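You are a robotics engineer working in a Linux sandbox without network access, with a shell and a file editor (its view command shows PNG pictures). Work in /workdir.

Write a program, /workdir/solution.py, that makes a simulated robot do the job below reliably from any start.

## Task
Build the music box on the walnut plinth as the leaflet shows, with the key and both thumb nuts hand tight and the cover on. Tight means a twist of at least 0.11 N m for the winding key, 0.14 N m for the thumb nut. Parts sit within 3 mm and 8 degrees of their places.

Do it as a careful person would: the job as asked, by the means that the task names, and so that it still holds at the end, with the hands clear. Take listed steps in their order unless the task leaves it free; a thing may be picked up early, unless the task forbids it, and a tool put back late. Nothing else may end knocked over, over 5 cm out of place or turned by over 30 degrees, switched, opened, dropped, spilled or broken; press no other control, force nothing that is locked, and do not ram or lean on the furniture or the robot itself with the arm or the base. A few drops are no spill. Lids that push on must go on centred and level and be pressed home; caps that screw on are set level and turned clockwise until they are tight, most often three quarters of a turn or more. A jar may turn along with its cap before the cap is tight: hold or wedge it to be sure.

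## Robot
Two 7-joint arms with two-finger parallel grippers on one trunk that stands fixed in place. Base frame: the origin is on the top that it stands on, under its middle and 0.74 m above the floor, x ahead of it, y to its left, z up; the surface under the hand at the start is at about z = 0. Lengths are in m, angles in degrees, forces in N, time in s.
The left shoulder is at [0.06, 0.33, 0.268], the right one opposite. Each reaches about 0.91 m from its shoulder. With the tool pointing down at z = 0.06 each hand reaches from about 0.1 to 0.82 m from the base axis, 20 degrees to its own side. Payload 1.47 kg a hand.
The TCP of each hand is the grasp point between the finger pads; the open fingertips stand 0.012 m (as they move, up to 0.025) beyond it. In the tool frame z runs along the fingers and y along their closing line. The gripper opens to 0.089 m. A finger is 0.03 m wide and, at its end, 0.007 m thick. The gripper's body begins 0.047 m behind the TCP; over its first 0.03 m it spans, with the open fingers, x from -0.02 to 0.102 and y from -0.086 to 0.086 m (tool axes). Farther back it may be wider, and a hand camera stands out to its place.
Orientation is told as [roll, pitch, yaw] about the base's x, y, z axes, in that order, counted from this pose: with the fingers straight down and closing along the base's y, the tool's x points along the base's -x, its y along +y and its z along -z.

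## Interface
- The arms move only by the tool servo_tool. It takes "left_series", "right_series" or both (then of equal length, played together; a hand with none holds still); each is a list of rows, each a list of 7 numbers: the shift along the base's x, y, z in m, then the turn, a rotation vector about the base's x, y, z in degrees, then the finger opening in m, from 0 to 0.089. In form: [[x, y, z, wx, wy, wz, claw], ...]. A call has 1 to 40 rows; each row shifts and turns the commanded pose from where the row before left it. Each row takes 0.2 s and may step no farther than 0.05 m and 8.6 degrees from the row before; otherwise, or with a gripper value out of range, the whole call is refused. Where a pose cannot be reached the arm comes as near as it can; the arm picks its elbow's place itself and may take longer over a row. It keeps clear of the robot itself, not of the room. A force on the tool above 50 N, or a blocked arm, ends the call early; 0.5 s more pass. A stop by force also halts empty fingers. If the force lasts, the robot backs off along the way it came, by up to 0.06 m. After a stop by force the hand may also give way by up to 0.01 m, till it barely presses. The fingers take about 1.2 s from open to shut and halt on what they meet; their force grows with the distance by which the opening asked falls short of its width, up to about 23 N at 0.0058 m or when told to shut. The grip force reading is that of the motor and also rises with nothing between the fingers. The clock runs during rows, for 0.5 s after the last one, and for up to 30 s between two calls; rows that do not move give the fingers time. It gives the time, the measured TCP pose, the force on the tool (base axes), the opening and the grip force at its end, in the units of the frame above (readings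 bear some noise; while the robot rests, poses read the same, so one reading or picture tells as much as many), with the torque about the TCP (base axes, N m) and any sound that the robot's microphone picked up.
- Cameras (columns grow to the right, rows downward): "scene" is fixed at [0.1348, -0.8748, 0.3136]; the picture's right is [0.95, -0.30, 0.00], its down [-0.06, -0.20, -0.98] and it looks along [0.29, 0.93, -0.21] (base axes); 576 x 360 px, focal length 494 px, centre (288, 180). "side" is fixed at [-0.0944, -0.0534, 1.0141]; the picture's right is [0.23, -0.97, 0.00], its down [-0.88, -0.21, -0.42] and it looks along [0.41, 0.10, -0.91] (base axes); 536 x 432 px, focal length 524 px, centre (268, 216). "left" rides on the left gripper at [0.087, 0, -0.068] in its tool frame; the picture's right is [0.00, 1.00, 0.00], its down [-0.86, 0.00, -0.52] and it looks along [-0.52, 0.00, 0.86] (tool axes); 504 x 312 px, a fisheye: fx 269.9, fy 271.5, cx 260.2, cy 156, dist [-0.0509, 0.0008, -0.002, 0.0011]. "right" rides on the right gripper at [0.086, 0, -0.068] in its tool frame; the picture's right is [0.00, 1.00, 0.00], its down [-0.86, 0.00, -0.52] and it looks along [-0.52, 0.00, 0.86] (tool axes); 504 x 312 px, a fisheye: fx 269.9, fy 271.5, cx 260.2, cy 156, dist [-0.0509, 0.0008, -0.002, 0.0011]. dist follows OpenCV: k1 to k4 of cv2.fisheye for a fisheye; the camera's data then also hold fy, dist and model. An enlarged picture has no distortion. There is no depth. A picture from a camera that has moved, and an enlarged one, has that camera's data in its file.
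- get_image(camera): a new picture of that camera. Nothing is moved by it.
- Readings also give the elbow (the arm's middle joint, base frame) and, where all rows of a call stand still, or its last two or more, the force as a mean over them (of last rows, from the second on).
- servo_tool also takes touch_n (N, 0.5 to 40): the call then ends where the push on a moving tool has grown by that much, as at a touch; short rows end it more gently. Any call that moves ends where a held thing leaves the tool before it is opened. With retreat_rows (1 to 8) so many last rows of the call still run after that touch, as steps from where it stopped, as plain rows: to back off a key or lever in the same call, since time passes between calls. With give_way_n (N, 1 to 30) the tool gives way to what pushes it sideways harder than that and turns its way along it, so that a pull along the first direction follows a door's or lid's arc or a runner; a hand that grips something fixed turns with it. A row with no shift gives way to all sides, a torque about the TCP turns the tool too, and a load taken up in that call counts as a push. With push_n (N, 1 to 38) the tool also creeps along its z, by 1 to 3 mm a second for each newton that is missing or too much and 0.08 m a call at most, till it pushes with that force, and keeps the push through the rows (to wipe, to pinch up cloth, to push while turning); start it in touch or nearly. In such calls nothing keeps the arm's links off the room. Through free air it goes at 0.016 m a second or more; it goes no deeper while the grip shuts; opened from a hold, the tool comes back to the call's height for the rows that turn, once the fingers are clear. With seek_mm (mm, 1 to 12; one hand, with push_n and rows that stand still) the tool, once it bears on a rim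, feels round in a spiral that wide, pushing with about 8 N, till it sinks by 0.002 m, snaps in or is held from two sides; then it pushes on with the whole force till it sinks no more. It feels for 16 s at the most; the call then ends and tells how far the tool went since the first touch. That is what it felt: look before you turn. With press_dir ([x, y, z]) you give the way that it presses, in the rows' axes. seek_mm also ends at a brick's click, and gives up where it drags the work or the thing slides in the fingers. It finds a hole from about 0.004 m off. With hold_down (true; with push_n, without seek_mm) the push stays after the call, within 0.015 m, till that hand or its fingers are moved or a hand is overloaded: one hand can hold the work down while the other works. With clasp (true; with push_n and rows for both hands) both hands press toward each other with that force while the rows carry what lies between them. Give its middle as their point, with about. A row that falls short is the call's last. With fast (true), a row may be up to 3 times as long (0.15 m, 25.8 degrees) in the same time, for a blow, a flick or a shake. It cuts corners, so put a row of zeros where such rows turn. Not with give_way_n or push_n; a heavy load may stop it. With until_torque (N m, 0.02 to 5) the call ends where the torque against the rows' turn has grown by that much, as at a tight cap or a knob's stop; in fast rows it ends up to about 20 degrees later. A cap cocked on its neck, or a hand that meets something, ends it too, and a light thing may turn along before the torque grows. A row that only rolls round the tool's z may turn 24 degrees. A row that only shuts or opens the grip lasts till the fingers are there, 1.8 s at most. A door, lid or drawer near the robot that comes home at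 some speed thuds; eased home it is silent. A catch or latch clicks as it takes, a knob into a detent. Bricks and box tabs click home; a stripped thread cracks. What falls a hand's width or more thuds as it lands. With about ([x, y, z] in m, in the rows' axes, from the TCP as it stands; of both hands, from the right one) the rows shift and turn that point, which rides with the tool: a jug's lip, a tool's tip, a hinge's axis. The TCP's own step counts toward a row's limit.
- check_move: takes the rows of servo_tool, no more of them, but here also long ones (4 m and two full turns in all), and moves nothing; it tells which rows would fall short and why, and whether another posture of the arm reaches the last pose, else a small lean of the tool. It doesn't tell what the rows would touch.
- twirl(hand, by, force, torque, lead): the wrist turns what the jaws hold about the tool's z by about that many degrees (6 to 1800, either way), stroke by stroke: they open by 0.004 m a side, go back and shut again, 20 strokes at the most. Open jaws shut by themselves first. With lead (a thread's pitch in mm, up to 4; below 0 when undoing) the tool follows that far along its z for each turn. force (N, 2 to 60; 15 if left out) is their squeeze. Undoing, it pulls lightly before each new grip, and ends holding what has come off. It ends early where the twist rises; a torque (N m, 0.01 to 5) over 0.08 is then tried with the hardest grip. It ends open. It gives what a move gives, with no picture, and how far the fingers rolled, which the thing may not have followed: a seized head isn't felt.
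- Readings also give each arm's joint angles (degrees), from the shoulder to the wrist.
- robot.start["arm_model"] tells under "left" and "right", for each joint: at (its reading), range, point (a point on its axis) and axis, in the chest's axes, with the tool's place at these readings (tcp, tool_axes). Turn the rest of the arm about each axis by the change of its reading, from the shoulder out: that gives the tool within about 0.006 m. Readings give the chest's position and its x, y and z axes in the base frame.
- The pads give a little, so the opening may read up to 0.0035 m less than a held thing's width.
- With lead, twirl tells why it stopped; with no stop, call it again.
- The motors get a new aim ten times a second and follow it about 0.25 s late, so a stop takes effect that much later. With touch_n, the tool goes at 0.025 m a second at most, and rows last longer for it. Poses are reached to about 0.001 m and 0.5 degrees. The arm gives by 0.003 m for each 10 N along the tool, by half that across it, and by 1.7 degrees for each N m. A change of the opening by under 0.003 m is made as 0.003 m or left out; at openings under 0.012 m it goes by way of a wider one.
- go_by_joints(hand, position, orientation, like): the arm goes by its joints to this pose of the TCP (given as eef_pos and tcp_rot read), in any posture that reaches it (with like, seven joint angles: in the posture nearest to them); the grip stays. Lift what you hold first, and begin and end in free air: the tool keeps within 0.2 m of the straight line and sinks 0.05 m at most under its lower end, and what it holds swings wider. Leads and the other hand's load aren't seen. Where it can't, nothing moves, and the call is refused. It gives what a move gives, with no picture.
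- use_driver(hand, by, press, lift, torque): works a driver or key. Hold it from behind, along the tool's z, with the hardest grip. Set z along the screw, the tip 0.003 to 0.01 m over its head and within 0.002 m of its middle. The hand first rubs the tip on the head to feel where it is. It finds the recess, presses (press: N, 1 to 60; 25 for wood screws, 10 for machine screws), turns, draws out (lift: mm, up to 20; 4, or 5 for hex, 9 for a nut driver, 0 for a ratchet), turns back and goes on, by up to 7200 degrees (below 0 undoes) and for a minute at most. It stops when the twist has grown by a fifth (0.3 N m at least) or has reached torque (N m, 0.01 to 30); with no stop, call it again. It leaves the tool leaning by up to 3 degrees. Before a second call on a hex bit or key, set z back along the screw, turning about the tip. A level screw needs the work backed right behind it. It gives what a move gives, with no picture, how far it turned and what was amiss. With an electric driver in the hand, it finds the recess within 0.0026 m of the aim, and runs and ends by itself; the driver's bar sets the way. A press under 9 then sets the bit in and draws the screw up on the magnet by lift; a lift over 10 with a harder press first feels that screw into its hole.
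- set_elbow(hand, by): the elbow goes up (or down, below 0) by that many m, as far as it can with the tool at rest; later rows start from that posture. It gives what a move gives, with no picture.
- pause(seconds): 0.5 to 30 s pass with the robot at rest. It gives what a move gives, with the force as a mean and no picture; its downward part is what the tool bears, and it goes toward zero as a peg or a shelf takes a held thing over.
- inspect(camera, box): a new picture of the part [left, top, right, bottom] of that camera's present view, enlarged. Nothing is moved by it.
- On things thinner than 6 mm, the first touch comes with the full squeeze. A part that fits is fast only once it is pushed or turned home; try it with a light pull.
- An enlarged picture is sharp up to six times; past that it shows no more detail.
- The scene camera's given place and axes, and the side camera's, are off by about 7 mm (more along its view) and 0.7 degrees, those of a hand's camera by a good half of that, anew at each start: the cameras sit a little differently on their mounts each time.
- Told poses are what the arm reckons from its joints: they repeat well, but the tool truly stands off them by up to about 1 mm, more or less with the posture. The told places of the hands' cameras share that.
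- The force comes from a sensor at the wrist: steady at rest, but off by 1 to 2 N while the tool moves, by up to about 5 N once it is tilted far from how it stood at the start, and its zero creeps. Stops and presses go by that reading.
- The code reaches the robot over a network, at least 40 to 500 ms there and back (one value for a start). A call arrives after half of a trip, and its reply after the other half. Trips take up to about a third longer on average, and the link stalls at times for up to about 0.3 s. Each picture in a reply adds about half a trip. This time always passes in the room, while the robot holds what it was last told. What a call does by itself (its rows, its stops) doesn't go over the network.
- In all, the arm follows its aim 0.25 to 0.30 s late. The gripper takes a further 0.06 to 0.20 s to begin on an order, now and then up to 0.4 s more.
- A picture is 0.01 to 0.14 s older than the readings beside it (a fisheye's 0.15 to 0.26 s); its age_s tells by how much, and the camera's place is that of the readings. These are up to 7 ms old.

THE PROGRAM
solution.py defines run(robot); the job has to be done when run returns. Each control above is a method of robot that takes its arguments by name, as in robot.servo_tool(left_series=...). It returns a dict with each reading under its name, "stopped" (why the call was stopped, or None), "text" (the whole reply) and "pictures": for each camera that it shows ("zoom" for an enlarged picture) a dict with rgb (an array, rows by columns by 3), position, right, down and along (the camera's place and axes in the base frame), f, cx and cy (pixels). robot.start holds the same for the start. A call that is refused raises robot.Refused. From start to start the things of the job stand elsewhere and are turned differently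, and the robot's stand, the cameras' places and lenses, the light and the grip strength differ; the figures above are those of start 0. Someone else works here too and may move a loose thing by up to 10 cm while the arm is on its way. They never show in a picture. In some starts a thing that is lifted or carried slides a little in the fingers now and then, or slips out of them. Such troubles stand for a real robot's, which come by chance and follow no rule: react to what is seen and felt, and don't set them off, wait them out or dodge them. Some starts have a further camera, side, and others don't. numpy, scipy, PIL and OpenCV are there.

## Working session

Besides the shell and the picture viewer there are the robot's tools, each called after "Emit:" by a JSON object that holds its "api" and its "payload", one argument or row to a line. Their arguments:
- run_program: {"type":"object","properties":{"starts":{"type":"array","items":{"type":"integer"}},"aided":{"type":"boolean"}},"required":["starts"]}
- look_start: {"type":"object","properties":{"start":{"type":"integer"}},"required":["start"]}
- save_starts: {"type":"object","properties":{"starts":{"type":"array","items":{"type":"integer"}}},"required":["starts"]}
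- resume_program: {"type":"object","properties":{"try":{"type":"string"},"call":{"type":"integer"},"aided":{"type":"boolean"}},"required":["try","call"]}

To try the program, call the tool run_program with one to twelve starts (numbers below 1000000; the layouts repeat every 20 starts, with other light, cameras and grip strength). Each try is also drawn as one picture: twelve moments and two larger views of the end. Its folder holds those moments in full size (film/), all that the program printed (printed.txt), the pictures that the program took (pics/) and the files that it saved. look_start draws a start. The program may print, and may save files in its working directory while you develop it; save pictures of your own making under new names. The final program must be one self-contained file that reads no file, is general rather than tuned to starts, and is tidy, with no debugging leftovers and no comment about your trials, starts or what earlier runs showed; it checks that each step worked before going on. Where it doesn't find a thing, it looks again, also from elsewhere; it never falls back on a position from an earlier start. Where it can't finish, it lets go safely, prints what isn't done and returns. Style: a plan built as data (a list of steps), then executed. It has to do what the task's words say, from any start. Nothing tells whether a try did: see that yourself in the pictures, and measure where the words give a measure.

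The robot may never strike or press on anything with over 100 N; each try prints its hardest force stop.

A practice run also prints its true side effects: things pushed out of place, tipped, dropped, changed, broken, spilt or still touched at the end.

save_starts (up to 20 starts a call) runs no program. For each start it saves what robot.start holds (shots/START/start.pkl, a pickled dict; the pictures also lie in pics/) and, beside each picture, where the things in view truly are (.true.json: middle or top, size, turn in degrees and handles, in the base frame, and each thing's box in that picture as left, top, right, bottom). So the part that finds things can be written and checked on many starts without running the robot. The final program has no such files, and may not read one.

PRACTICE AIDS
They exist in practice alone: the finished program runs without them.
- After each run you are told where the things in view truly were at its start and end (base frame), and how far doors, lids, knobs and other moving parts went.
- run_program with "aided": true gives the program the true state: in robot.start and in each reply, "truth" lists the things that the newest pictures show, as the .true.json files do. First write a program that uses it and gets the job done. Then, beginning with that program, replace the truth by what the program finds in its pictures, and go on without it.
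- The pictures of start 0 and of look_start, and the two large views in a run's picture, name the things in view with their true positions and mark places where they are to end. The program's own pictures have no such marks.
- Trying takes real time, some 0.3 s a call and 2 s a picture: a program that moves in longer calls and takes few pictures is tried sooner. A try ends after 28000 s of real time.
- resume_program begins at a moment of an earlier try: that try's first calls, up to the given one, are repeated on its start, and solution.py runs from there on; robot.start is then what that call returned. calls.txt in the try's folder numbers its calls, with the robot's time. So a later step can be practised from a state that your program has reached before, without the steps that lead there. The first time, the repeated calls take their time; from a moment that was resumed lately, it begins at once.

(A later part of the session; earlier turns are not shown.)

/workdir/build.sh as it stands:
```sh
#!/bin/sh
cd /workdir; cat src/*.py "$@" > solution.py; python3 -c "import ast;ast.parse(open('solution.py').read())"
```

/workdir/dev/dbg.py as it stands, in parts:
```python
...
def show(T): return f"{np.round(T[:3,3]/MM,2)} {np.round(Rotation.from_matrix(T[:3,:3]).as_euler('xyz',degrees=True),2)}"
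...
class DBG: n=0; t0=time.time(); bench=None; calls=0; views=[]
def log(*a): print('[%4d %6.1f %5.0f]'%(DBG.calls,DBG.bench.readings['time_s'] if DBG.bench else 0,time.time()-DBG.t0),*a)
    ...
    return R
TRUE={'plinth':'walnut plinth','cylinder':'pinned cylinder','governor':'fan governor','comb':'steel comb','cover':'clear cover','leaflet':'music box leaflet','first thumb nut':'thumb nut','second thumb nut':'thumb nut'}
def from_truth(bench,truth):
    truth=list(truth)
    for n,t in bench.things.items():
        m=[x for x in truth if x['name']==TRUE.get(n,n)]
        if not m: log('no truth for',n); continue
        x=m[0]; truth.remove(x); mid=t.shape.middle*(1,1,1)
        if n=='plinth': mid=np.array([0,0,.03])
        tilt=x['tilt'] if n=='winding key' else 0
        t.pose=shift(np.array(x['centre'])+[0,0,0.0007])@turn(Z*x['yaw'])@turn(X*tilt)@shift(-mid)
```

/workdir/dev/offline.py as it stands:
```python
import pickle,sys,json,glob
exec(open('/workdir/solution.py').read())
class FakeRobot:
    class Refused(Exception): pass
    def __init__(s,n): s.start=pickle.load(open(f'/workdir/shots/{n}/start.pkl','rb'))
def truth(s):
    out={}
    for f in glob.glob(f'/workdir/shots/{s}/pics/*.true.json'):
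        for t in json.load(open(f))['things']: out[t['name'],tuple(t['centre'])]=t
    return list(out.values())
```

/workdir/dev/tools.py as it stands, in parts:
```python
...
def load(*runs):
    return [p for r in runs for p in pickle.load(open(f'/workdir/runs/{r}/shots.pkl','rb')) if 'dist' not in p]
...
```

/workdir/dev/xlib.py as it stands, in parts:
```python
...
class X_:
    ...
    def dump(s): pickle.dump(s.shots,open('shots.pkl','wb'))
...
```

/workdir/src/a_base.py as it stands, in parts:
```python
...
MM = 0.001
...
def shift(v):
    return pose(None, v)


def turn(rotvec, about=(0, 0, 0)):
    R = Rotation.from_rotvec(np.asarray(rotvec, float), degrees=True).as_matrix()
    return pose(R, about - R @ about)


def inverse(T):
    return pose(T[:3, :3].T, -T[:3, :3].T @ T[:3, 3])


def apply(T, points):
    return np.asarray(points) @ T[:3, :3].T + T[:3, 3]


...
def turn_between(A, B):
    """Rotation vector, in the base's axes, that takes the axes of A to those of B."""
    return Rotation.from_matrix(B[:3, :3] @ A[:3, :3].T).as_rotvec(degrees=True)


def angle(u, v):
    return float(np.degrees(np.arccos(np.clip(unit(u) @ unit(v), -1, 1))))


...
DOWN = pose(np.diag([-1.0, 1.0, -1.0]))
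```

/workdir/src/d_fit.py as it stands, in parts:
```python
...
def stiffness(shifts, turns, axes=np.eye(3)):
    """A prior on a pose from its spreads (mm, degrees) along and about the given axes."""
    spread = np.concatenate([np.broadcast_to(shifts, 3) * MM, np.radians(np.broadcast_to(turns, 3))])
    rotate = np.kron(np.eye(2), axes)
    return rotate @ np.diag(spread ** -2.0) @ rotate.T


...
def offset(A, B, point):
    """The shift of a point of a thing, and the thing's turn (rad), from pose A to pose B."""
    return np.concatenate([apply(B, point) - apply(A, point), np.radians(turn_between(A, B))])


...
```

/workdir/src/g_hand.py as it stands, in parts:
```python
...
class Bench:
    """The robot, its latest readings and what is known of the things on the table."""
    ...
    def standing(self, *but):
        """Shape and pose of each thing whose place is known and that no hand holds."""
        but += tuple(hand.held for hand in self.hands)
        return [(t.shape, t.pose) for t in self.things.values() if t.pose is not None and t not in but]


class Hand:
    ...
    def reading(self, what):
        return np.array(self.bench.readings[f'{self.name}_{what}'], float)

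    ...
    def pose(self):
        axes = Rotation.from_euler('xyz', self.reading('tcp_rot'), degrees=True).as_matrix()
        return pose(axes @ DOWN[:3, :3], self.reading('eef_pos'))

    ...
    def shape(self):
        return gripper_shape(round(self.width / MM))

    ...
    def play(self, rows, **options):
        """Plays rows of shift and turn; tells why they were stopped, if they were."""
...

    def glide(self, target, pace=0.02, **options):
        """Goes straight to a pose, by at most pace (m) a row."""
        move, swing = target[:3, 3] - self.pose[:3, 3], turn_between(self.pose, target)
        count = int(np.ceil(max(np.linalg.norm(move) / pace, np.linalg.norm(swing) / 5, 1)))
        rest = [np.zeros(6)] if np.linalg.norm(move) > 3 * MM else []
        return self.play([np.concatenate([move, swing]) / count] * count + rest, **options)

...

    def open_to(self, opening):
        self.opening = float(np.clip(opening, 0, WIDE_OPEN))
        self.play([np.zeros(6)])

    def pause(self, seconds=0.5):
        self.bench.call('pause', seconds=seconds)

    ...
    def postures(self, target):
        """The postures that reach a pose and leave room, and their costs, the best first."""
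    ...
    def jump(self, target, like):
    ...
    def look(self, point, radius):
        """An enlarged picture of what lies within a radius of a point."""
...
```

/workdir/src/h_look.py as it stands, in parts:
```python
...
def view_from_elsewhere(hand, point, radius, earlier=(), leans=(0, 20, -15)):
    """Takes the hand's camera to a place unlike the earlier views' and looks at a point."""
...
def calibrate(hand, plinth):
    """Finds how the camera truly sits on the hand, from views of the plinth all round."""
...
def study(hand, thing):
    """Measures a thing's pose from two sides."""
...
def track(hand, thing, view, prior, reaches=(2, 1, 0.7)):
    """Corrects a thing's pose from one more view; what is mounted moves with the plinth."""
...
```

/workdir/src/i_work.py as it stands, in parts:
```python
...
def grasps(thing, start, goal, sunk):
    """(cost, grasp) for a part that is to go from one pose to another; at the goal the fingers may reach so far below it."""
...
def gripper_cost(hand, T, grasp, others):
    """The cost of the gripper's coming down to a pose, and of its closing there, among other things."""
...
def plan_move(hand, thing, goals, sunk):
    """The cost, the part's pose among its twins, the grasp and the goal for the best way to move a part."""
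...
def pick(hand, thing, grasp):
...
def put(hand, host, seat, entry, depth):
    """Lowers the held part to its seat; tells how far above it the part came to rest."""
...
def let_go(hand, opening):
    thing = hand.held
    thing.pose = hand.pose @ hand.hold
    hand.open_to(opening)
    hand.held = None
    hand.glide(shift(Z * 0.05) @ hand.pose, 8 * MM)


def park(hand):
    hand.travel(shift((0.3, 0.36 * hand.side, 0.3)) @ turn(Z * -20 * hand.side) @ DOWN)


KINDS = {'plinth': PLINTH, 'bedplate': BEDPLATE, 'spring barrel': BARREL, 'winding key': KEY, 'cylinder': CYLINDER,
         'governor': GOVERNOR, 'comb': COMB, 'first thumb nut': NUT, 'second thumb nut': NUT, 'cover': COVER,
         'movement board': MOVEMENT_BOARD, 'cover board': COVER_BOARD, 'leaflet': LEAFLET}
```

```bash
cd /workdir/runs/010_start15 && head -76 printed.txt | cut -c1-150
```

```text
[   1    6.4     4] go_by l    -> [300.2  99.9 200.3] [0.2, 0.0, -93.1] F [0.1, 0.1, 0.2] Tz 0.0 w 88.8 q [ 38 -26   6 146   3  59 128] room 17 
0 1 [0.3002, 0.1, 0.2003] [0.2, 0.0, -93.1] [38.0, -25.5, 5.5, 146.1, 2.6, 59.2, 128.5] 
0 1 [0.3002, 0.1, 0.2003] [0.2, 0.0, -93.1] [38.0, -25.5, 5.5, 146.1, 2.6, 59.2, 128.5] 
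0 1 [0.3002, 0.1, 0.2003] [0.2, 0.0, -93.1] [38.0, -25.5, 5.5, 146.1, 2.6, 59.2, 128.5] 
0 1 [0.3012, 0.0997, 0.2003] [0.2, 0.0, -93.1] [37.9, -25.3, 5.4, 146.0, 2.5, 59.1, 128.4] 
0 1 [0.3012, 0.0996, 0.2004] [0.2, 0.0, -93.1] [37.9, -25.3, 5.4, 146.0, 2.5, 59.1, 128.4] 
0 1 [0.3012, 0.0996, 0.2004] [0.2, 0.0, -93.1] [37.9, -25.3, 5.4, 146.0, 2.5, 59.1, 128.4] 
0 1 [0.3012, 0.0996, 0.2004] [0.2, 0.0, -93.1] [37.9, -25.3, 5.4, 146.0, 2.5, 59.1, 128.4] 
0 1 [0.3012, 0.0996, 0.2004] [0.2, 0.0, -93.1] [37.9, -25.3, 5.4, 146.0, 2.5, 59.1, 128.4] 
0 1 [0.3019, 0.0996, 0.2002] [0.2, 0.0, -93.1] [37.8, -25.1, 5.4, 145.8, 2.5, 59.1, 128.3] 
0 1 [0.3019, 0.0995, 0.2003] [0.2, 0.0, -93.1] [37.9, -25.2, 5.4, 145.8, 2.5, 59.1, 128.3] 
0 1 [0.3019, 0.0995, 0.2003] [0.2, 0.0, -93.1] [37.9, -25.1, 5.4, 145.8, 2.5, 59.1, 128.3] 
0 1 [0.3019, 0.0995, 0.2003] [0.2, 0.0, -93.1] [37.9, -25.1, 5.4, 145.8, 2.5, 59.1, 128.3] 
0 -1 [0.3019, 0.0995, 0.2003] [0.2, 0.0, -93.1] [37.9, -25.1, 5.4, 145.8, 2.5, 59.1, 128.3] 
0 -1 [0.3019, 0.0995, 0.2003] [0.2, 0.0, -93.1] [37.9, -25.1, 5.4, 145.8, 2.5, 59.1, 128.3] 
0 -1 [0.3019, 0.0995, 0.2003] [0.2, 0.0, -93.1] [37.9, -25.1, 5.4, 145.8, 2.5, 59.1, 128.3] 
0 -1 [0.3019, 0.0995, 0.2003] [0.2, 0.0, -93.1] [37.9, -25.1, 5.4, 145.8, 2.5, 59.1, 128.3] 
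0 -1 [0.3011, 0.0996, 0.2003] [0.2, 0.0, -93.1] [37.9, -25.3, 5.5, 146.0, 2.6, 59.1, 128.4] 
0 -1 [0.3012, 0.0997, 0.2002] [0.2, 0.0, -93.1] [37.9, -25.3, 5.5, 146.0, 2.5, 59.1, 128.4] 
0 -1 [0.3012, 0.0997, 0.2002] [0.2, 0.0, -93.1] [37.9, -25.3, 5.5, 146.0, 2.5, 59.1, 128.4] 
0 -1 [0.3012, 0.0997, 0.2002] [0.2, 0.0, -93.1] [37.9, -25.3, 5.5, 146.0, 2.6, 59.1, 128.4] 
0 -1 [0.3012, 0.0997, 0.2002] [0.2, 0.0, -93.1] [37.9, -25.3, 5.5, 146.0, 2.6, 59.1, 128.4] 
0 -1 [0.3001, 0.0997, 0.2002] [0.2, 0.0, -93.1] [37.9, -25.5, 5.5, 146.1, 2.6, 59.1, 128.5] 
0 -1 [0.3002, 0.0998, 0.2001] [0.2, 0.0, -93.1] [37.9, -25.5, 5.5, 146.1, 2.6, 59.1, 128.5] 
0 -1 [0.3002, 0.0998, 0.2001] [0.2, 0.0, -93.1] [37.9, -25.5, 5.5, 146.1, 2.6, 59.1, 128.5] 
2 1 [0.3002, 0.0998, 0.2001] [0.2, 0.0, -93.1] [37.9, -25.5, 5.5, 146.1, 2.6, 59.1, 128.5] 
2 1 [0.3002, 0.0998, 0.2001] [0.2, 0.0, -93.1] [37.9, -25.5, 5.5, 146.1, 2.6, 59.1, 128.5] 
2 1 [0.3002, 0.0998, 0.2001] [0.2, 0.0, -93.1] [37.9, -25.5, 5.5, 146.1, 2.6, 59.1, 128.5] 
2 1 [0.3001, 0.0997, 0.201] [0.2, 0.0, -93.1] [37.9, -25.6, 5.5, 146.0, 2.6, 59.3, 128.5] 
2 1 [0.3001, 0.0998, 0.2009] [0.2, 0.0, -93.1] [37.9, -25.6, 5.5, 146.0, 2.6, 59.3, 128.5] 
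2 1 [0.3001, 0.0998, 0.2009] [0.2, 0.0, -93.1] [37.9, -25.6, 5.5, 146.0, 2.6, 59.3, 128.5] 
2 1 [0.3001, 0.0998, 0.2009] [0.2, 0.0, -93.1] [37.9, -25.6, 5.5, 146.0, 2.6, 59.3, 128.5] 
2 1 [0.3001, 0.0997, 0.2009] [0.2, 0.0, -93.1] [37.9, -25.6, 5.5, 146.0, 2.6, 59.3, 128.5] 
2 1 [0.3, 0.0998, 0.202] [0.2, 0.0, -93.1] [37.9, -25.6, 5.5, 145.9, 2.6, 59.5, 128.5] 
2 1 [0.3, 0.0998, 0.2019] [0.2, 0.0, -93.1] [37.9, -25.6, 5.5, 145.9, 2.6, 59.5, 128.5] 
2 1 [0.3, 0.0998, 0.2019] [0.2, 0.0, -93.1] [37.9, -25.6, 5.5, 145.9, 2.6, 59.5, 128.5] 
2 1 [0.3, 0.0998, 0.2019] [0.2, 0.0, -93.1] [37.9, -25.6, 5.5, 145.9, 2.6, 59.5, 128.5] 
2 -1 [0.3, 0.0998, 0.2019] [0.2, 0.0, -93.1] [37.9, -25.6, 5.5, 145.9, 2.6, 59.5, 128.5] 
2 -1 [0.3, 0.0998, 0.2019] [0.2, 0.0, -93.1] [37.9, -25.6, 5.5, 145.9, 2.6, 59.5, 128.5] 
2 -1 [0.3, 0.0998, 0.2019] [0.2, 0.0, -93.1] [37.9, -25.6, 5.5, 145.9, 2.6, 59.5, 128.5] 
2 -1 [0.3, 0.0998, 0.2019] [0.2, 0.0, -93.1] [37.9, -25.6, 5.5, 145.9, 2.6, 59.5, 128.5] 
2 -1 [0.3003, 0.0997, 0.2008] [0.2, 0.0, -93.1] [37.9, -25.5, 5.6, 146.0, 2.6, 59.3, 128.5] 
2 -1 [0.3003, 0.0997, 0.2009] [0.2, 0.0, -93.1] [37.9, -25.6, 5.6, 146.0, 2.6, 59.3, 128.5] 
2 -1 [0.3003, 0.0997, 0.2009] [0.2, 0.0, -93.1] [37.9, -25.5, 5.6, 146.0, 2.6, 59.3, 128.5] 
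2 -1 [0.3003, 0.0997, 0.2009] [0.2, 0.0, -93.1] [37.9, -25.5, 5.6, 146.0, 2.6, 59.3, 128.5] 
2 -1 [0.3003, 0.0997, 0.2009] [0.2, 0.0, -93.1] [37.9, -25.6, 5.6, 146.0, 2.6, 59.3, 128.5] 
2 -1 [0.3, 0.0998, 0.1998] [0.2, 0.0, -93.1] [37.9, -25.5, 5.6, 146.1, 2.6, 59.1, 128.5] 
2 -1 [0.3001, 0.0998, 0.1999] [0.2, 0.0, -93.1] [37.9, -25.5, 5.6, 146.1, 2.6, 59.1, 128.5] 
2 -1 [0.3001, 0.0998, 0.1999] [0.2, 0.0, -93.1] [37.9, -25.5, 5.6, 146.1, 2.6, 59.1, 128.5] 
3 1 [0.3001, 0.0998, 0.1999] [0.2, 0.0, -93.1] [37.9, -25.5, 5.6, 146.1, 2.6, 59.1, 128.5] 
3 1 [0.3001, 0.0998, 0.1999] [0.2, 0.0, -93.1] [37.9, -25.5, 5.6, 146.1, 2.6, 59.1, 128.5] 
3 1 [0.3001, 0.0998, 0.1999] [0.2, 0.0, -93.1] [37.9, -25.5, 5.6, 146.1, 2.6, 59.1, 128.5] 
3 1 [0.3, 0.0999, 0.1996] [-0.3, 0.6, -93.1] [37.8, -24.8, 5.7, 145.5, 2.5, 59.8, 128.6] 
3 1 [0.3002, 0.0997, 0.1998] [-0.3, 0.5, -93.1] [37.8, -24.8, 5.7, 145.5, 2.5, 59.8, 128.6] 
3 1 [0.3002, 0.0997, 0.1998] [-0.3, 0.5, -93.1] [37.8, -24.8, 5.7, 145.5, 2.5, 59.8, 128.6] 
3 1 [0.3002, 0.0997, 0.1998] [-0.3, 0.5, -93.1] [37.8, -24.8, 5.7, 145.5, 2.5, 59.8, 128.6] 
3 1 [0.3002, 0.0997, 0.1998] [-0.3, 0.5, -93.1] [37.8, -24.8, 5.7, 145.5, 2.5, 59.8, 128.6] 
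3 1 [0.3002, 0.0997, 0.1998] [-0.2, 1.0, -93.1] [37.7, -24.6, 6.0, 145.2, 2.1, 60.1, 129.0] 
3 1 [0.3001, 0.0996, 0.1998] [-0.2, 1.0, -93.1] [37.8, -24.6, 6.0, 145.2, 2.1, 60.1, 129.0] 
3 1 [0.3002, 0.0996, 0.1998] [-0.2, 1.0, -93.1] [37.8, -24.6, 6.0, 145.2, 2.1, 60.1, 129.0] 
3 1 [0.3001, 0.0996, 0.1998] [-0.2, 1.0, -93.1] [37.8, -24.6, 6.0, 145.2, 2.1, 60.1, 129.0] 
3 -1 [0.3001, 0.0996, 0.1998] [-0.2, 1.0, -93.1] [37.8, -24.6, 6.0, 145.2, 2.1, 60.1, 129.0] 
3 -1 [0.3001, 0.0996, 0.1998] [-0.2, 1.0, -93.1] [37.8, -24.6, 6.0, 145.2, 2.1, 60.1, 129.0] 
3 -1 [0.3001, 0.0996, 0.1998] [-0.2, 1.0, -93.1] [37.8, -24.6, 6.0, 145.2, 2.1, 60.1, 129.0] 
3 -1 [0.3001, 0.0996, 0.1998] [-0.2, 1.0, -93.1] [37.8, -24.6, 6.0, 145.2, 2.1, 60.1, 129.0] 
3 -1 [0.3001, 0.0996, 0.1998] [-0.2, 1.0, -93.1] [37.8, -24.6, 6.0, 145.2, 2.1, 60.1, 129.0] 
3 -1 [0.3001, 0.0997, 0.1997] [-0.3, 0.5, -93.1] [37.8, -24.8, 5.7, 145.5, 2.5, 59.8, 128.6] 
3 -1 [0.3002, 0.0997, 0.1998] [-0.3, 0.5, -93.1] [37.8, -24.8, 5.7, 145.5, 2.5, 59.8, 128.6] 
3 -1 [0.3002, 0.0998, 0.1997] [-0.3, 0.5, -93.1] [37.8, -24.8, 5.7, 145.5, 2.5, 59.8, 128.6] 
3 -1 [0.3002, 0.0997, 0.1997] [-0.3, 0.5, -93.1] [37.8, -24.8, 5.7, 145.5, 2.5, 59.8, 128.6] 
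3 -1 [0.3001, 0.0997, 0.1997] [-0.3, 0.5, -93.1] [37.8, -24.8, 5.7, 145.5, 2.5, 59.8, 128.6] 
3 -1 [0.3001, 0.0998, 0.1998] [0.2, 0.0, -93.1] [37.8, -25.5, 5.6, 146.1, 2.7, 59.1, 128.4] 
3 -1 [0.3001, 0.0998, 0.1997] [0.2, 0.0, -93.1] [37.8, -25.5, 5.6, 146.1, 2.6, 59.1, 128.4] 
5 1 [0.3001, 0.0998, 0.1997] [0.2, 0.0, -93.1] [37.8, -25.5, 5.6, 146.1, 2.6, 59.1, 128.4] 
5 1 [0.3001, 0.0998, 0.1997] [0.2, 0.0, -93.1] [37.8, -25.5, 5.6, 146.1, 2.6, 59.1, 128.4] 
5 1 [0.3001, 0.0998, 0.1997] [0.2, 0.0, -92.6] [37.7, -25.5, 5.7, 146.1, 2.7, 59.1, 128.9] 
```

```bash
cd /workdir && python3 - <<'EOF'
import re
s=open('src/g_hand.py').read()
a=s.index("    def glide(self"); b=s.index("    def open_to")
s=s[:a]+'''    def glide(self, target, pace=0.02, point=(0, 0, 0), **options):
        """Takes a point of the tool straight to its target, by at most pace (m) a row. The arm aims in whole mm."""
        swing = turn_between(self.pose, target)
        swing *= np.linalg.norm(swing) > 0.5
        turned = turn(swing, self.pose[:3, 3]) @ self.pose
        move = np.round((apply(target, point) - apply(turned, point)) / MM * 0.999) * MM
        count = int(np.ceil(max(np.linalg.norm(move) / pace, np.linalg.norm(swing) / 5)))
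        rest = [np.zeros(6)] if np.linalg.norm(move) > 3 * MM else []
        return self.play([np.concatenate([move, swing]) / count] * count + rest, **options) if count else None

    def settle(self, target, point=(0, 0, 0)):
        """Corrects the pose as finely as the arm can."""
        for _ in range(2):
            if np.abs(offset(self.pose, target, point) / (MM, MM, MM, 0.012, 0.012, 0.012)).max() > 0.6:
                self.glide(target, point=point)

'''+s[b:]
open('src/g_hand.py','w').write(s)
EOF
cat > dev/e7.py <<'EOF'
def run(robot):
    bench=Bench(robot,KINDS); DBG.bench=bench; L,R=bench.hands
    R.open_to(0.044)
    for lean in (0,15,30,42,-15,-30,-45,-58):
        T=shift((0.36,-0.5,0.06))@turn(Y*lean)@DOWN
        R.jump(T,R.postures(T)[0][0])
        low=apply(R.pose,R.shape.corners)[:,2].min()
        R.glide(shift(Z*(0.006-low))@R.pose,0.005,touch_n=3)
        R.glide(shift(Z*-0.012)@R.pose,0.0004,touch_n=1.5)
        R.pause()
        P=apply(R.pose,R.shape.corners)
        log('LEAN',lean,'lowest',P[:,2].min()/MM,R.shape.corners[P[:,2].argmin()]/MM,'F',R.reading('force'),R.reading('wrist_torque'))
        R.glide(shift(Z*0.03)@R.pose)
EOF
./build.sh dev/dbg.py dev/e7.py; sed -i 's/l.startswith((.left_.,/l.startswith(("left joints","right joints","left_",/' dev/dbg.py; ./build.sh dev/dbg.py dev/e7.py
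```

```text
(no output)
```

Emit:
{"api": "run_program", "payload": {
  "starts": [15],
  "aided": true
}}

```text
start 15: the program ran to its end; ended at 100 s after 41 calls; force stops 0; side effects: none; picture: runs/011_start15/film.png
truly, at the start (base frame, m): walnut plinth middle [0.3, -0.02, 0.03], turned -90.0 degrees; bedplate middle [0.373, 0.22, 0.032], turned -90.0 degrees; spring barrel middle [0.301, 0.199, 0.016], turned -13.0 degrees; pinned cylinder middle [0.322, -0.24, 0.024], turned -87.0 degrees; fan governor middle [0.163, 0.196, 0.017], turned -13.0 degrees; steel comb middle [0.329, -0.343, 0.021], turned -87.0 degrees; clear cover middle [0.409, -0.28, 0.047], turned -87.0 degrees; winding key middle [0.39, 0.093, 0.005], turned -15.0 degrees; thumb nut middle [0.353, -0.147, 0.009], turned 67.0 degrees; thumb nut middle [0.264, -0.329, 0.017], turned -87.0 degrees; movement board middle [0.325, 0.22, 0.009], turned -90.0 degrees; music box leaflet middle [0.59, 0.0, 0.133], turned -88.0 degrees; cover board middle [0.347, -0.284, 0.016], turned -87.0 degrees; pen pot middle [0.65, 0.48, 0.049], turned -70.0 degrees
truly, at the end (base frame, m): walnut plinth middle [0.3, -0.02, 0.03], turned -90.0 degrees; bedplate middle [0.373, 0.22, 0.032], turned -90.0 degrees; spring barrel middle [0.301, 0.199, 0.016], turned -13.0 degrees; pinned cylinder middle [0.322, -0.24, 0.024], turned -87.0 degrees; fan governor middle [0.163, 0.196, 0.017], turned -13.0 degrees; steel comb middle [0.329, -0.343, 0.021], turned -87.0 degrees; clear cover middle [0.409, -0.28, 0.047], turned -87.0 degrees; winding key middle [0.39, 0.093, 0.005], turned -15.0 degrees; thumb nut middle [0.353, -0.147, 0.009], turned 67.0 degrees; thumb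 nut middle [0.264, -0.329, 0.017], turned -87.0 degrees; cover board middle [0.347, -0.284, 0.016], turned -87.0 degrees; tape measure middle [0.65, -0.52, 0.033], turned -65.0 degrees; movement board middle [0.325, 0.22, 0.009], turned -90.0 degrees; music box leaflet middle [0.59, 0.0, 0.133], turned -88.0 degrees; pen pot middle [0.65, 0.48, 0.049], turned -70.0 degrees
31   76.4    44] servo r 3 [ 0.  0. 30.  0.  0.  0.]  -> [ 360.  -499.8   57.9] [-0.1, -29.9, 0.1] F [0.9, 0.4, -0.4] Tz -0.01 w 43.7 q [-78 -12  52 162  98  21  62] room 131 
[  32   78.6    45] go_by r    -> [ 360.4 -499.8   60.1] [-0.2, -45.0, 0.1] F [0.7, 0.6, -0.2] Tz -0.04 w 43.7 q [-37  -8   0 165 119  29  29] room 104 
[  33   80.9    46] servo r 7 [  0.   0. -26.   0.   0.   0.] {'touch_n': 3} -> [ 360.1 -499.9   34.3] [-0.2, -45.1, 0.1] F [0.6, 0.6, 0.0] Tz -0.03 w 43.7 q [-38  -1  -1 163 125  33  20] room 103 
[  34   85.8    49] servo r 31 [  0.   0. -12.   0.   0.   0.] {'touch_n': 1.5} -> [ 359.9 -499.7   27. ] [-0.2, -45.0, 0.1] F [0.6, 0.7, 0.2] Tz -0.04 w 43.7 q [-38   1  -1 163 126  34  18] room 98 stopped in row 20 (right hand): the force on the tool changed by as much as was asked; the commanded pose now lies on the row's line, as far along as the tool got stopped in row 20 (right hand): the force on the tool changed by as much as was asked; the commanded pose now lies on the row's line, as far along as the tool got
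[  35   87.1    50] LEAN -45 lowest -0.7016746889817321 [15.3  29.   23.77] F [ 0.6  0.7 -0.1] [-0.11  0.05 -0.05]
[  36   88.7    51] servo r 3 [ 0.  0. 30.  0.  0.  0.]  -> [ 359.8 -499.9   57. ] [-0.3, -45.0, 0.2] F [0.6, 0.5, -0.3] Tz -0.03 w 43.7 q [-37  -7  -1 165 120  30  28] room 105 
[  37   90.1    52] go_by r    -> [ 360.1 -499.8   60.1] [0.1, -57.8, -0.2] F [0.8, 1.0, -0.2] Tz -0.1 w 43.7 q [-42  -4  -7 168 122  48  15] room 86 
[  38   91.7    52] servo r 3 [ 0.  0. -6.  0.  0.  0.] {'touch_n': 3} -> [ 360.4 -500.1   53.8] [0.1, -57.8, -0.1] F [1.0, 0.7, -0.1] Tz -0.06 w 43.7 q [-42  -2  -7 168 123  49  14] room 88 
[  39   97.0    55] servo r 31 [  0.   0. -12.   0.   0.   0.] {'touch_n': 1.5} -> [ 360.4 -500.    45.7] [0.0, -57.6, -0.1] F [0.8, 0.5, 0.2] Tz -0.04 w 43.7 q [-42   1  -7 167 124  50  12] room 87 stopped in row 23 (right hand): the force on the tool changed by as much as was asked; the commanded pose now lies on the row's line, as far along as the tool got stopped in row 23 (right hand): the force on the tool changed by as much as was asked; the commanded pose now lies on the row's line, as far along as the tool got
[  40   98.4    56] LEAN -58 lowest -2.147362870220097 [ 96. -14. -62.] F [0.9 0.6 1. ] [-0.09  0.16 -0.05]
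[  41   99.9    57] servo r 3 [ 0.  0. 30.  0.  0.  0.]  -> [ 359.7 -500.    75.7] [0.1, -57.8, -0.1] F [0.8, 0.8, -0.2] Tz -0.08 w 43.7 q [-42  -9  -7 169 120  46  19] room 86
```

```bash
cd /workdir/runs/011_start15 && cut -c1-170 printed.txt | grep -E "LEAN|1.5}|go_by"
```

```text
[   2    8.5     5] go_by r    -> [ 359.7 -499.6   59.6] [-0.1, 0.0, -0.1] F [-0.1, 0.1, 0.1] Tz 0.01 w 43.7 q [-26  -4  -4 154  -1  30 151] room 163 
[   4   15.1     8] servo r 31 [  0.   0. -12.   0.   0.   0.] {'touch_n': 1.5} -> [ 360.2 -500.1   23.4] [-0.1, 0.0, 0.0] F [-0.1, 0.0, 0.0] Tz 0.0 w 43.7 q [-26   3  -4
[   5   16.5     9] LEAN 0 lowest -0.32557831122446285 [15.3  29.   23.77] F [-0.3  0.  -0.1] [-0.01 -0.04  0.  ]
[   7   19.5    11] go_by r    -> [ 359.8 -499.8   60.1] [0.0, 15.0, -0.2] F [0.1, -0.1, -0.1] Tz -0.01 w 43.7 q [-24   4  -2 142  -8  48 160] room 162 
[   9   26.2    14] servo r 31 [  0.   0. -12.   0.   0.   0.] {'touch_n': 1.5} -> [ 359.8 -499.8   26.5] [0.1, 15.0, -0.2] F [0.0, -0.2, 0.2] Tz -0.01 w 43.7 q [-24   9 
[  10   27.5    15] LEAN 15 lowest -0.4736728071529639 [-15.3  -29.    23.77] F [ 0.  -0.2  0.1] [ 0.04  0.   -0.01]
[  12   30.9    17] go_by r    -> [ 360.4 -499.8   59.8] [0.1, 30.1, 0.0] F [-0.4, -0.5, 0.0] Tz -0.05 w 43.7 q [ 16  18 -39 129  -1  64 156] room 156 
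[  14   38.0    20] servo r 31 [  0.   0. -12.   0.   0.   0.] {'touch_n': 1.5} -> [ 359.9 -500.5   27.7] [0.1, 30.2, -0.1] F [-0.4, -0.6, 0.3] Tz -0.07 w 43.7 q [ 14  24
[  15   39.3    21] LEAN 30 lowest -0.5880521598086025 [-15.3  -29.    23.77] F [-0.3 -0.5  0.4] [ 0.09 -0.04 -0.06]
[  17   42.2    23] go_by r    -> [ 359.9 -499.6   59.6] [-0.2, 42.2, -0.1] F [-0.5, -0.5, -0.4] Tz -0.07 w 43.7 q [  5  26 -28 119  -4  77 159] room 136 
[  19   49.1    27] servo r 31 [  0.   0. -12.   0.   0.   0.] {'touch_n': 1.5} -> [ 359.6 -499.9   27.4] [-0.1, 42.1, -0.1] F [-0.3, -1.1, 0.3] Tz -0.11 w 43.7 q [  5  3
[  20   50.4    27] LEAN 42 lowest -0.5355307742708065 [-15.3   29.    23.77] F [-0.4 -1.3  0.7] [ 0.16 -0.01 -0.13]
[  22   54.3    30] go_by r    -> [ 359.9 -500.5   60.1] [0.1, -14.8, -0.2] F [0.3, 0.0, 0.0] Tz 0.02 w 43.7 q [-27  -8  -1 163  30  14 123] room 124 
[  24   61.4    33] servo r 31 [  0.   0. -12.   0.   0.   0.] {'touch_n': 1.5} -> [ 360.6 -500.1   26.5] [0.1, -14.8, -0.1] F [0.3, 0.6, 0.8] Tz 0.01 w 43.7 q [-22   1  
[  25   62.8    34] LEAN -15 lowest -0.4434464547365367 [ 15.3  -29.    23.77] F [0.6 0.3 0.6] [-0.02  0.06  0.02]
[  27   66.6    38] go_by r    -> [ 359.9 -499.8   59.8] [-0.1, -30.0, 0.1] F [0.4, 0.2, 0.0] Tz 0.0 w 43.7 q [-78 -13  52 162  97  22  63] room 130 
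[  29   73.5    42] servo r 31 [  0.   0. -12.   0.   0.   0.] {'touch_n': 1.5} -> [ 360.5 -500.1   27.8] [-0.1, -30.0, 0.1] F [0.6, 0.3, 2.2] Tz 0.0 w 43.7 q [-81   2  5
[  30   74.9    43] LEAN -30 lowest -0.4835560773759351 [15.3  29.   23.77] F [1.1 0.  2.3] [-0.03  0.06 -0.01]
[  32   78.6    45] go_by r    -> [ 360.4 -499.8   60.1] [-0.2, -45.0, 0.1] F [0.7, 0.6, -0.2] Tz -0.04 w 43.7 q [-37  -8   0 165 119  29  29] room 104 
[  34   85.8    49] servo r 31 [  0.   0. -12.   0.   0.   0.] {'touch_n': 1.5} -> [ 359.9 -499.7   27. ] [-0.2, -45.0, 0.1] F [0.6, 0.7, 0.2] Tz -0.04 w 43.7 q [-38   1 
[  35   87.1    50] LEAN -45 lowest -0.7016746889817321 [15.3  29.   23.77] F [ 0.6  0.7 -0.1] [-0.11  0.05 -0.05]
[  37   90.1    52] go_by r    -> [ 360.1 -499.8   60.1] [0.1, -57.8, -0.2] F [0.8, 1.0, -0.2] Tz -0.1 w 43.7 q [-42  -4  -7 168 122  48  15] room 86 
[  39   97.0    55] servo r 31 [  0.   0. -12.   0.   0.   0.] {'touch_n': 1.5} -> [ 360.4 -500.    45.7] [0.0, -57.6, -0.1] F [0.8, 0.5, 0.2] Tz -0.04 w 43.7 q [-42   1 
[  40   98.4    56] LEAN -58 lowest -2.147362870220097 [ 96. -14. -62.] F [0.9 0.6 1. ] [-0.09  0.16 -0.05]
```

```bash
cd /workdir && cat > dev/e5.py <<'EOF'
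SEATS={'bedplate':('plinth',(0,0,24),36),'spring barrel':('bedplate',(-54,8,6),24),'winding key':('bedplate',(-54,8,22),8),
'cylinder':('bedplate',(11,12,21.5),11.5),'governor':('bedplate',(66,8,6),8),'comb':('plinth',(11,-21,34.8),25.2),
'first thumb nut':('plinth',(-14,-21,44.8),15.2),'second thumb nut':('plinth',(36,-21,44.8),15.2),'cover':('plinth',(0,0,18),6)}
def save(bench,tag):
    pickle.dump({'poses':{n:(t.pose,t.mounted) for n,t in bench.things.items()},'hands':[(h.mount,h.opening,h.held and h.held.name,h.hold) for h in bench.hands],'level':bench.level,'start':{k:v for k,v in DBG.start.items()}},open(f'state_{tag}.pkl','wb'))
    log('SAVED',tag)
def restore(robot,path):
    S=pickle.load(open(path,'rb')); now=robot.start; robot.start=S['start']; DBG.start=S['start']
    bench=Bench(robot,KINDS); bench.readings=now; DBG.bench=bench; bench.level=S['level']; bench.walls=(-0.75,0.58)
    for n,(p,m) in S['poses'].items(): bench.things[n].pose,bench.things[n].mounted=p,m
    for h,(m,o,held,hold) in zip(bench.hands,S['hands']): h.mount,h.opening,h.held,h.hold=m,o,held and bench.things[held],hold
    return bench
def refresh(bench,*names):
    tr=bench.robot.get_image(camera='scene').get('truth',[])+bench.readings.get('truth',[])
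    for n in names:
        t=bench.things[n]; m=[x for x in tr if x['name']==TRUE.get(n,n)]
        if not m: log('no truth',n); continue
        x=min(m,key=lambda x:np.linalg.norm(np.array(x['centre'])-t.middle)); mid=t.shape.middle
        t.pose=shift(np.array(x['centre'])+[0,0,0.0007])@turn(Z*x['yaw'])@turn(X*(x['tilt'] if n=='winding key' else 0))@shift(-mid)
def simple(bench,H,name):
    T=bench.things; t=T[name]; host,seat,entry=SEATS[name]; host=T[host]; seat=shift(np.array(seat)*MM)
    log('study',study(H,t))
    cost,t.pose,g,goal=plan_move(H,t,[host.pose@seat@w for w in t.kind.twins],0)
    log('plan',cost,show(g.tool),show(goal))
    pick(H,t,g); log('hold',show(H.hold),'planned',show(inverse(g.tool)))
    log('put',put(H,host,inverse(host.pose)@goal,entry*MM,entry*MM)/MM)
    let_go(H,g.opening); t.mounted=True
    track(H,t,H.look(t.middle,t.shape.radius+0.01),stiffness(1,1))
    log('rel',show(inverse(host.pose)@t.pose))
EOF
cat > dev/r1.py <<'EOF'
def run(robot):
    DBG.start=robot.start
    bench=Bench(robot,KINDS); DBG.bench=bench; L,R=bench.hands; T=bench.things
    from_truth(bench,robot.start['truth']); bench.walls=(-0.75,0.58)
    T['governor'].pose=shift([.163,.196,0.0007])@turn(Z*-13)
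    T['spring barrel'].pose=shift([.301,.199,0.0087])
    T['winding key'].pose=shift([.39,.093,.0055])@turn(Z*-15)@turn(X*105)@shift([0,0,-.0115])
    T['plinth'].mounted=True
    calibrate(R,T['plinth']); log('mount',show(R.mount),show(T['plinth'].pose))
    park(R); calibrate(L,T['plinth']); log('mount',show(L.mount),show(T['plinth'].pose))
    simple(bench,L,'bedplate'); save(bench,'bed')
    view_from_elsewhere(L,T['spring barrel'].middle,0.1)
    refresh(bench,'movement board','spring barrel')
    simple(bench,L,'spring barrel'); save(bench,'barrel')
EOF
./build.sh dev/dbg.py dev/e5.py dev/r1.py
cat > /tmp/t.py <<'EOF'
exec(open('/workdir/dev/offline.py').read())
r=FakeRobot(15); bench=Bench(r,KINDS); DBG.bench=bench; L,R=bench.hands; T=bench.things
from_truth(bench,truth(15)); bench.walls=(-0.75,0.58)
T['winding key'].pose=shift([.39,.093,.0055])@turn(Z*-15)@turn(X*105)@shift([0,0,-.0115])
for n in ('bedplate','spring barrel'):
    h,s,e=SEATS[n]; T[n].pose=T[h].pose@shift(np.array(s)*MM)
bench.readings=dict(bench.readings); bench.readings['right_joint angles']=[-7,-48,0,144,0,84,153]
t=T['winding key']; goal=T['bedplate'].pose@shift(np.array((-54,8,28))*MM)
G=sorted(grasps(t,t.pose,goal,0.02),key=lambda g:g[0])
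others=bench.standing(t)
for c,g in G[:40]:
    P=t.pose@g.tool
    print(round(c,2),show(g.tool),'lean',round(angle(P[:3,2],-Z)),'cam up' if P[2,0]>0 else 'cam down',gripper_cost(L,P,g,others),np.round([gripper_cost(L,goal@turn(Z*y)@g.tool,g,others) for y in range(0,360,30)],1))
EOF
time python3 /tmp/t.py
```

```text
11.77 [ 0.   20.54 27.08] [180.  30.  90.] lean 75 cam up inf [0.8 0.3 0.5 0.6 0.9 1.3 0.5 1.8 2.  0.1 1.3 inf]
11.77 [ 0.   20.54 27.08] [180. -30. -90.] lean 75 cam down inf [0.8 0.3 0.5 0.6 0.9 1.3 0.5 1.8 2.  0.2 1.8 inf]
12.16 [ 0.   22.45 25.41] [180.   37.5  90. ] lean 68 cam up inf [1.1 0.3 0.5 0.7 1.4 1.2 0.7 inf inf 0.1 1.3 inf]
12.16 [ 0.   22.45 25.41] [180.  -37.5 -90. ] lean 68 cam down inf [1.1 0.3 0.5 0.7 1.4 1.1 0.7 inf inf 0.2 1.7 inf]
12.39 [ 0.   23.94 23.05] [180.  45.  90.] lean 60 cam up inf [1.9 0.3 0.5 0.8 1.5 1.1 2.1 inf inf 0.2 1.3 inf]
12.39 [ 0.   23.94 23.05] [180. -45. -90.] lean 60 cam down inf [1.9 0.3 0.5 0.8 1.6 1.1 2.1 inf inf 0.2 1.7 inf]
12.48 [ 0.   24.84 20.17] [180.   52.5  90. ] lean 52 cam up inf [inf 0.3 0.5 0.8 1.9 1.2 3.9 inf inf 0.5 1.3 inf]
12.48 [ 0.   24.84 20.17] [180.  -52.5 -90. ] lean 52 cam down inf [inf 0.3 0.5 0.8 2.2 1.1 3.9 inf inf 0.5 1.7 inf]
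13.52 [ 0.   25.21 17.04] [180.  60.  90.] lean 45 cam up 1.170480610819929 [inf 2.1 2.3 1.1 4.  1.7 inf inf inf inf 1.7 inf]
13.52 [ 0.   25.21 17.04] [180. -60. -90.] lean 45 cam down inf [inf 2.1 0.8 1.2 4.8 2.3 inf inf inf 2.4 2.1 inf]
14.56 [ 0.   25.06 13.81] [180.   67.5  90. ] lean 38 cam up 0.28225737979038706 [inf inf inf inf inf inf inf inf inf inf inf inf]
14.56 [ 0.   25.06 13.81] [180.  -67.5 -90. ] lean 38 cam down 1.1999123589692737 [inf 4.4 1.5 2.2 5.8 4.  inf inf inf inf 3.3 inf]
15.63 [ 0.   24.41 10.58] [180.  75.  90.] lean 30 cam up 0.2610982726544381 [inf inf inf inf inf inf inf inf inf inf inf inf]
15.63 [ 0.   24.41 10.58] [180. -75. -90.] lean 30 cam down 0.2610908659202223 [inf inf 2.8 4.2 inf 5.5 inf inf inf inf 4.5 inf]
15.7 [ 0.   25.01 12.81] [180.  75.  90.] lean 30 cam up 0.2596021462423666 [inf inf inf inf inf inf inf inf inf inf inf inf]
15.7 [ 0.   25.01 12.81] [180. -75. -90.] lean 30 cam down 0.2595948323533201 [inf inf 2.6 3.8 inf 5.5 inf inf inf inf 4.4 inf]
real	0m5.089s
user	0m9.571s
sys	0m0.121s
```

Emit:
{"api": "run_program", "payload": {
  "starts": [15],
  "aided": true
}}

```text
start 15: the program ran to its end; ended at 172 s after 109 calls; force stops 0; side effects: none; picture: runs/012_start15/film.png
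truly, at the start (base frame, m): walnut plinth middle [0.3, -0.02, 0.03], turned -90.0 degrees; bedplate middle [0.373, 0.22, 0.032], turned -90.0 degrees; spring barrel middle [0.301, 0.199, 0.016], turned -13.0 degrees; pinned cylinder middle [0.322, -0.24, 0.024], turned -87.0 degrees; fan governor middle [0.163, 0.196, 0.017], turned -13.0 degrees; steel comb middle [0.329, -0.343, 0.021], turned -87.0 degrees; clear cover middle [0.409, -0.28, 0.047], turned -87.0 degrees; winding key middle [0.39, 0.093, 0.005], turned -15.0 degrees; thumb nut middle [0.353, -0.147, 0.009], turned 67.0 degrees; thumb nut middle [0.264, -0.329, 0.017], turned -87.0 degrees; movement board middle [0.325, 0.22, 0.009], turned -90.0 degrees; music box leaflet middle [0.59, 0.0, 0.133], turned -88.0 degrees; cover board middle [0.347, -0.284, 0.016], turned -87.0 degrees; pen pot middle [0.65, 0.48, 0.049], turned -70.0 degrees
truly, at the end (base frame, m): walnut plinth middle [0.3, -0.02, 0.03], turned -90.0 degrees; bedplate middle [0.301, -0.021, 0.039], turned -90.0 degrees; spring barrel middle [0.309, 0.033, 0.038], turned -28.0 degrees; pinned cylinder middle [0.322, -0.24, 0.024], turned -87.0 degrees; fan governor middle [0.163, 0.196, 0.017], turned -13.0 degrees; steel comb middle [0.329, -0.343, 0.021], turned -87.0 degrees; clear cover middle [0.409, -0.28, 0.047], turned -87.0 degrees; winding key middle [0.39, 0.093, 0.005], turned -15.0 degrees; thumb nut middle [0.353, -0.147, 0.009], turned 67.0 degrees; thumb nut middle [0.264, -0.329, 0.017], turned -87.0 degrees; movement board middle [0.325, 0.22, 0.009], turned -90.0 degrees; music box leaflet middle [0.59, 0.0, 0.133], turned -88.0 degrees; cover board middle [0.347, -0.284, 0.016], turned -87.0 degrees
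90.8] F [0.1, -0.1, -0.4] Tz 0.0 w 32.8 q [ 50  -5   1 146  -1  38 -38] room 162 
[  92  149.5   130] servo l 4 [ 1.  1. -8.  0.  0.  0.] {'touch_n': 6} -> [306.5  34.1  95.5] [-1.3, 0.5, 90.8] F [0.2, 0.0, -0.3] Tz 0.0 w 32.8 q [ 50  -4   1 146  -1  37 -38] room 153 
[  96  152.8   135] FIT 22 barrel [307.65  33.95  66.49] [-0.44  0.2  90.64] moved [-0.15 -0.37 -0.04] [-0.3  -0.36 -0.02] score 0.59
[  96  152.8   135] FIT 23 bedplate [301.27 -20.62  24.94] [  0.18   0.13 -89.33] moved [1.79 0.04 0.04] [-0.    0.    0.02] score 0.65
[  97  155.0   137] servo l 3 [ 1. -1. -7.  0.  0.  0.] {'touch_n': 6} -> [307.4  32.7  89. ] [-1.3, 0.5, 90.8] F [-0.1, -0.1, -0.2] Tz 0.0 w 32.8 q [ 50  -3   1 146  -1  35 -38] room 147 
[ 101  158.3   141] FIT 24 barrel [308.72  32.72  60.21] [-0.4   0.28 90.62] moved [0.08 0.09 0.31] [-0.08  0.04 -0.02] score 0.59
[ 101  158.3   141] FIT 25 bedplate [301.41 -20.67  24.95] [  0.17   0.13 -89.31] moved [ 0.14 -0.05  0.01] [-0.    0.01  0.02] score 0.66
[ 102  160.2   143] servo l 2 [ 0.  1. -3.  0.  0.  0.]  -> [307.6  33.7  85.5] [-1.3, 0.5, 90.9] F [-0.2, -0.2, -0.2] Tz 0.01 w 32.8 q [ 50  -2   1 146  -1  35 -38] room 143 
[ 103  163.4   146] servo l 12 [ 0. -1. -5.  0.  0.  0.] {'touch_n': 4.0} -> [307.6  32.9  80.3] [-1.3, 0.4, 90.9] F [0.2, 1.4, -0.3] Tz 0.01 w 32.8 q [ 50  -1   1 146  -1  34 -38] room 138 
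[ 104  166.0   150] servo l 23 [  0.   0. -22.   0.   0.   0.] {'touch_n': 4.0} -> [307.6  33.   74.7] [-1.3, 0.5, 90.8] F [0.1, -0.1, -0.5] Tz 0.01 w 32.8 q [ 50   0   1 147  -1  33 -38] room 132 stopped in row 8 (left hand): the force on the tool changed by as much as was asked; the commanded pose now lies on the row's line, as far along as the tool got stopped in row 8 (left hand): the force on the tool changed by as much as was asked; the commanded pose now lies on the row's line, as far along as the tool got
[ 104  166.0   150] put 14.807731797790172
[ 105  167.5   151] servo l 1 [0. 0. 0. 0. 0. 0.]  -> [307.6  33.   74.6] [-1.3, 0.5, 90.8] F [0.1, 0.0, 0.0] Tz 0.01 w 42.8 q [ 50   0   1 147  -1  33 -38] room 132 
[ 106  170.0   153] servo l 8 [ 0.  0. 50.  0.  0.  0.]  -> [306.9  32.7 124.2] [-1.3, 0.5, 90.8] F [0.1, 0.0, 0.1] Tz 0.0 w 42.8 q [ 49  -7   1 144  -1  42 -38] room 162 
[ 108  171.3   154] FIT 26 barrel [309.26  32.7   45.67] [-0.3   0.26 90.63] moved [ 0.45 -0.33 -0.24] [0.02 0.1  0.01] score 0.26
[ 108  171.3   154] rel [-53.65   8.13  20.81] [ -0.23   0.41 179.93]
[ 108  171.3   154] SAVED barrel
```

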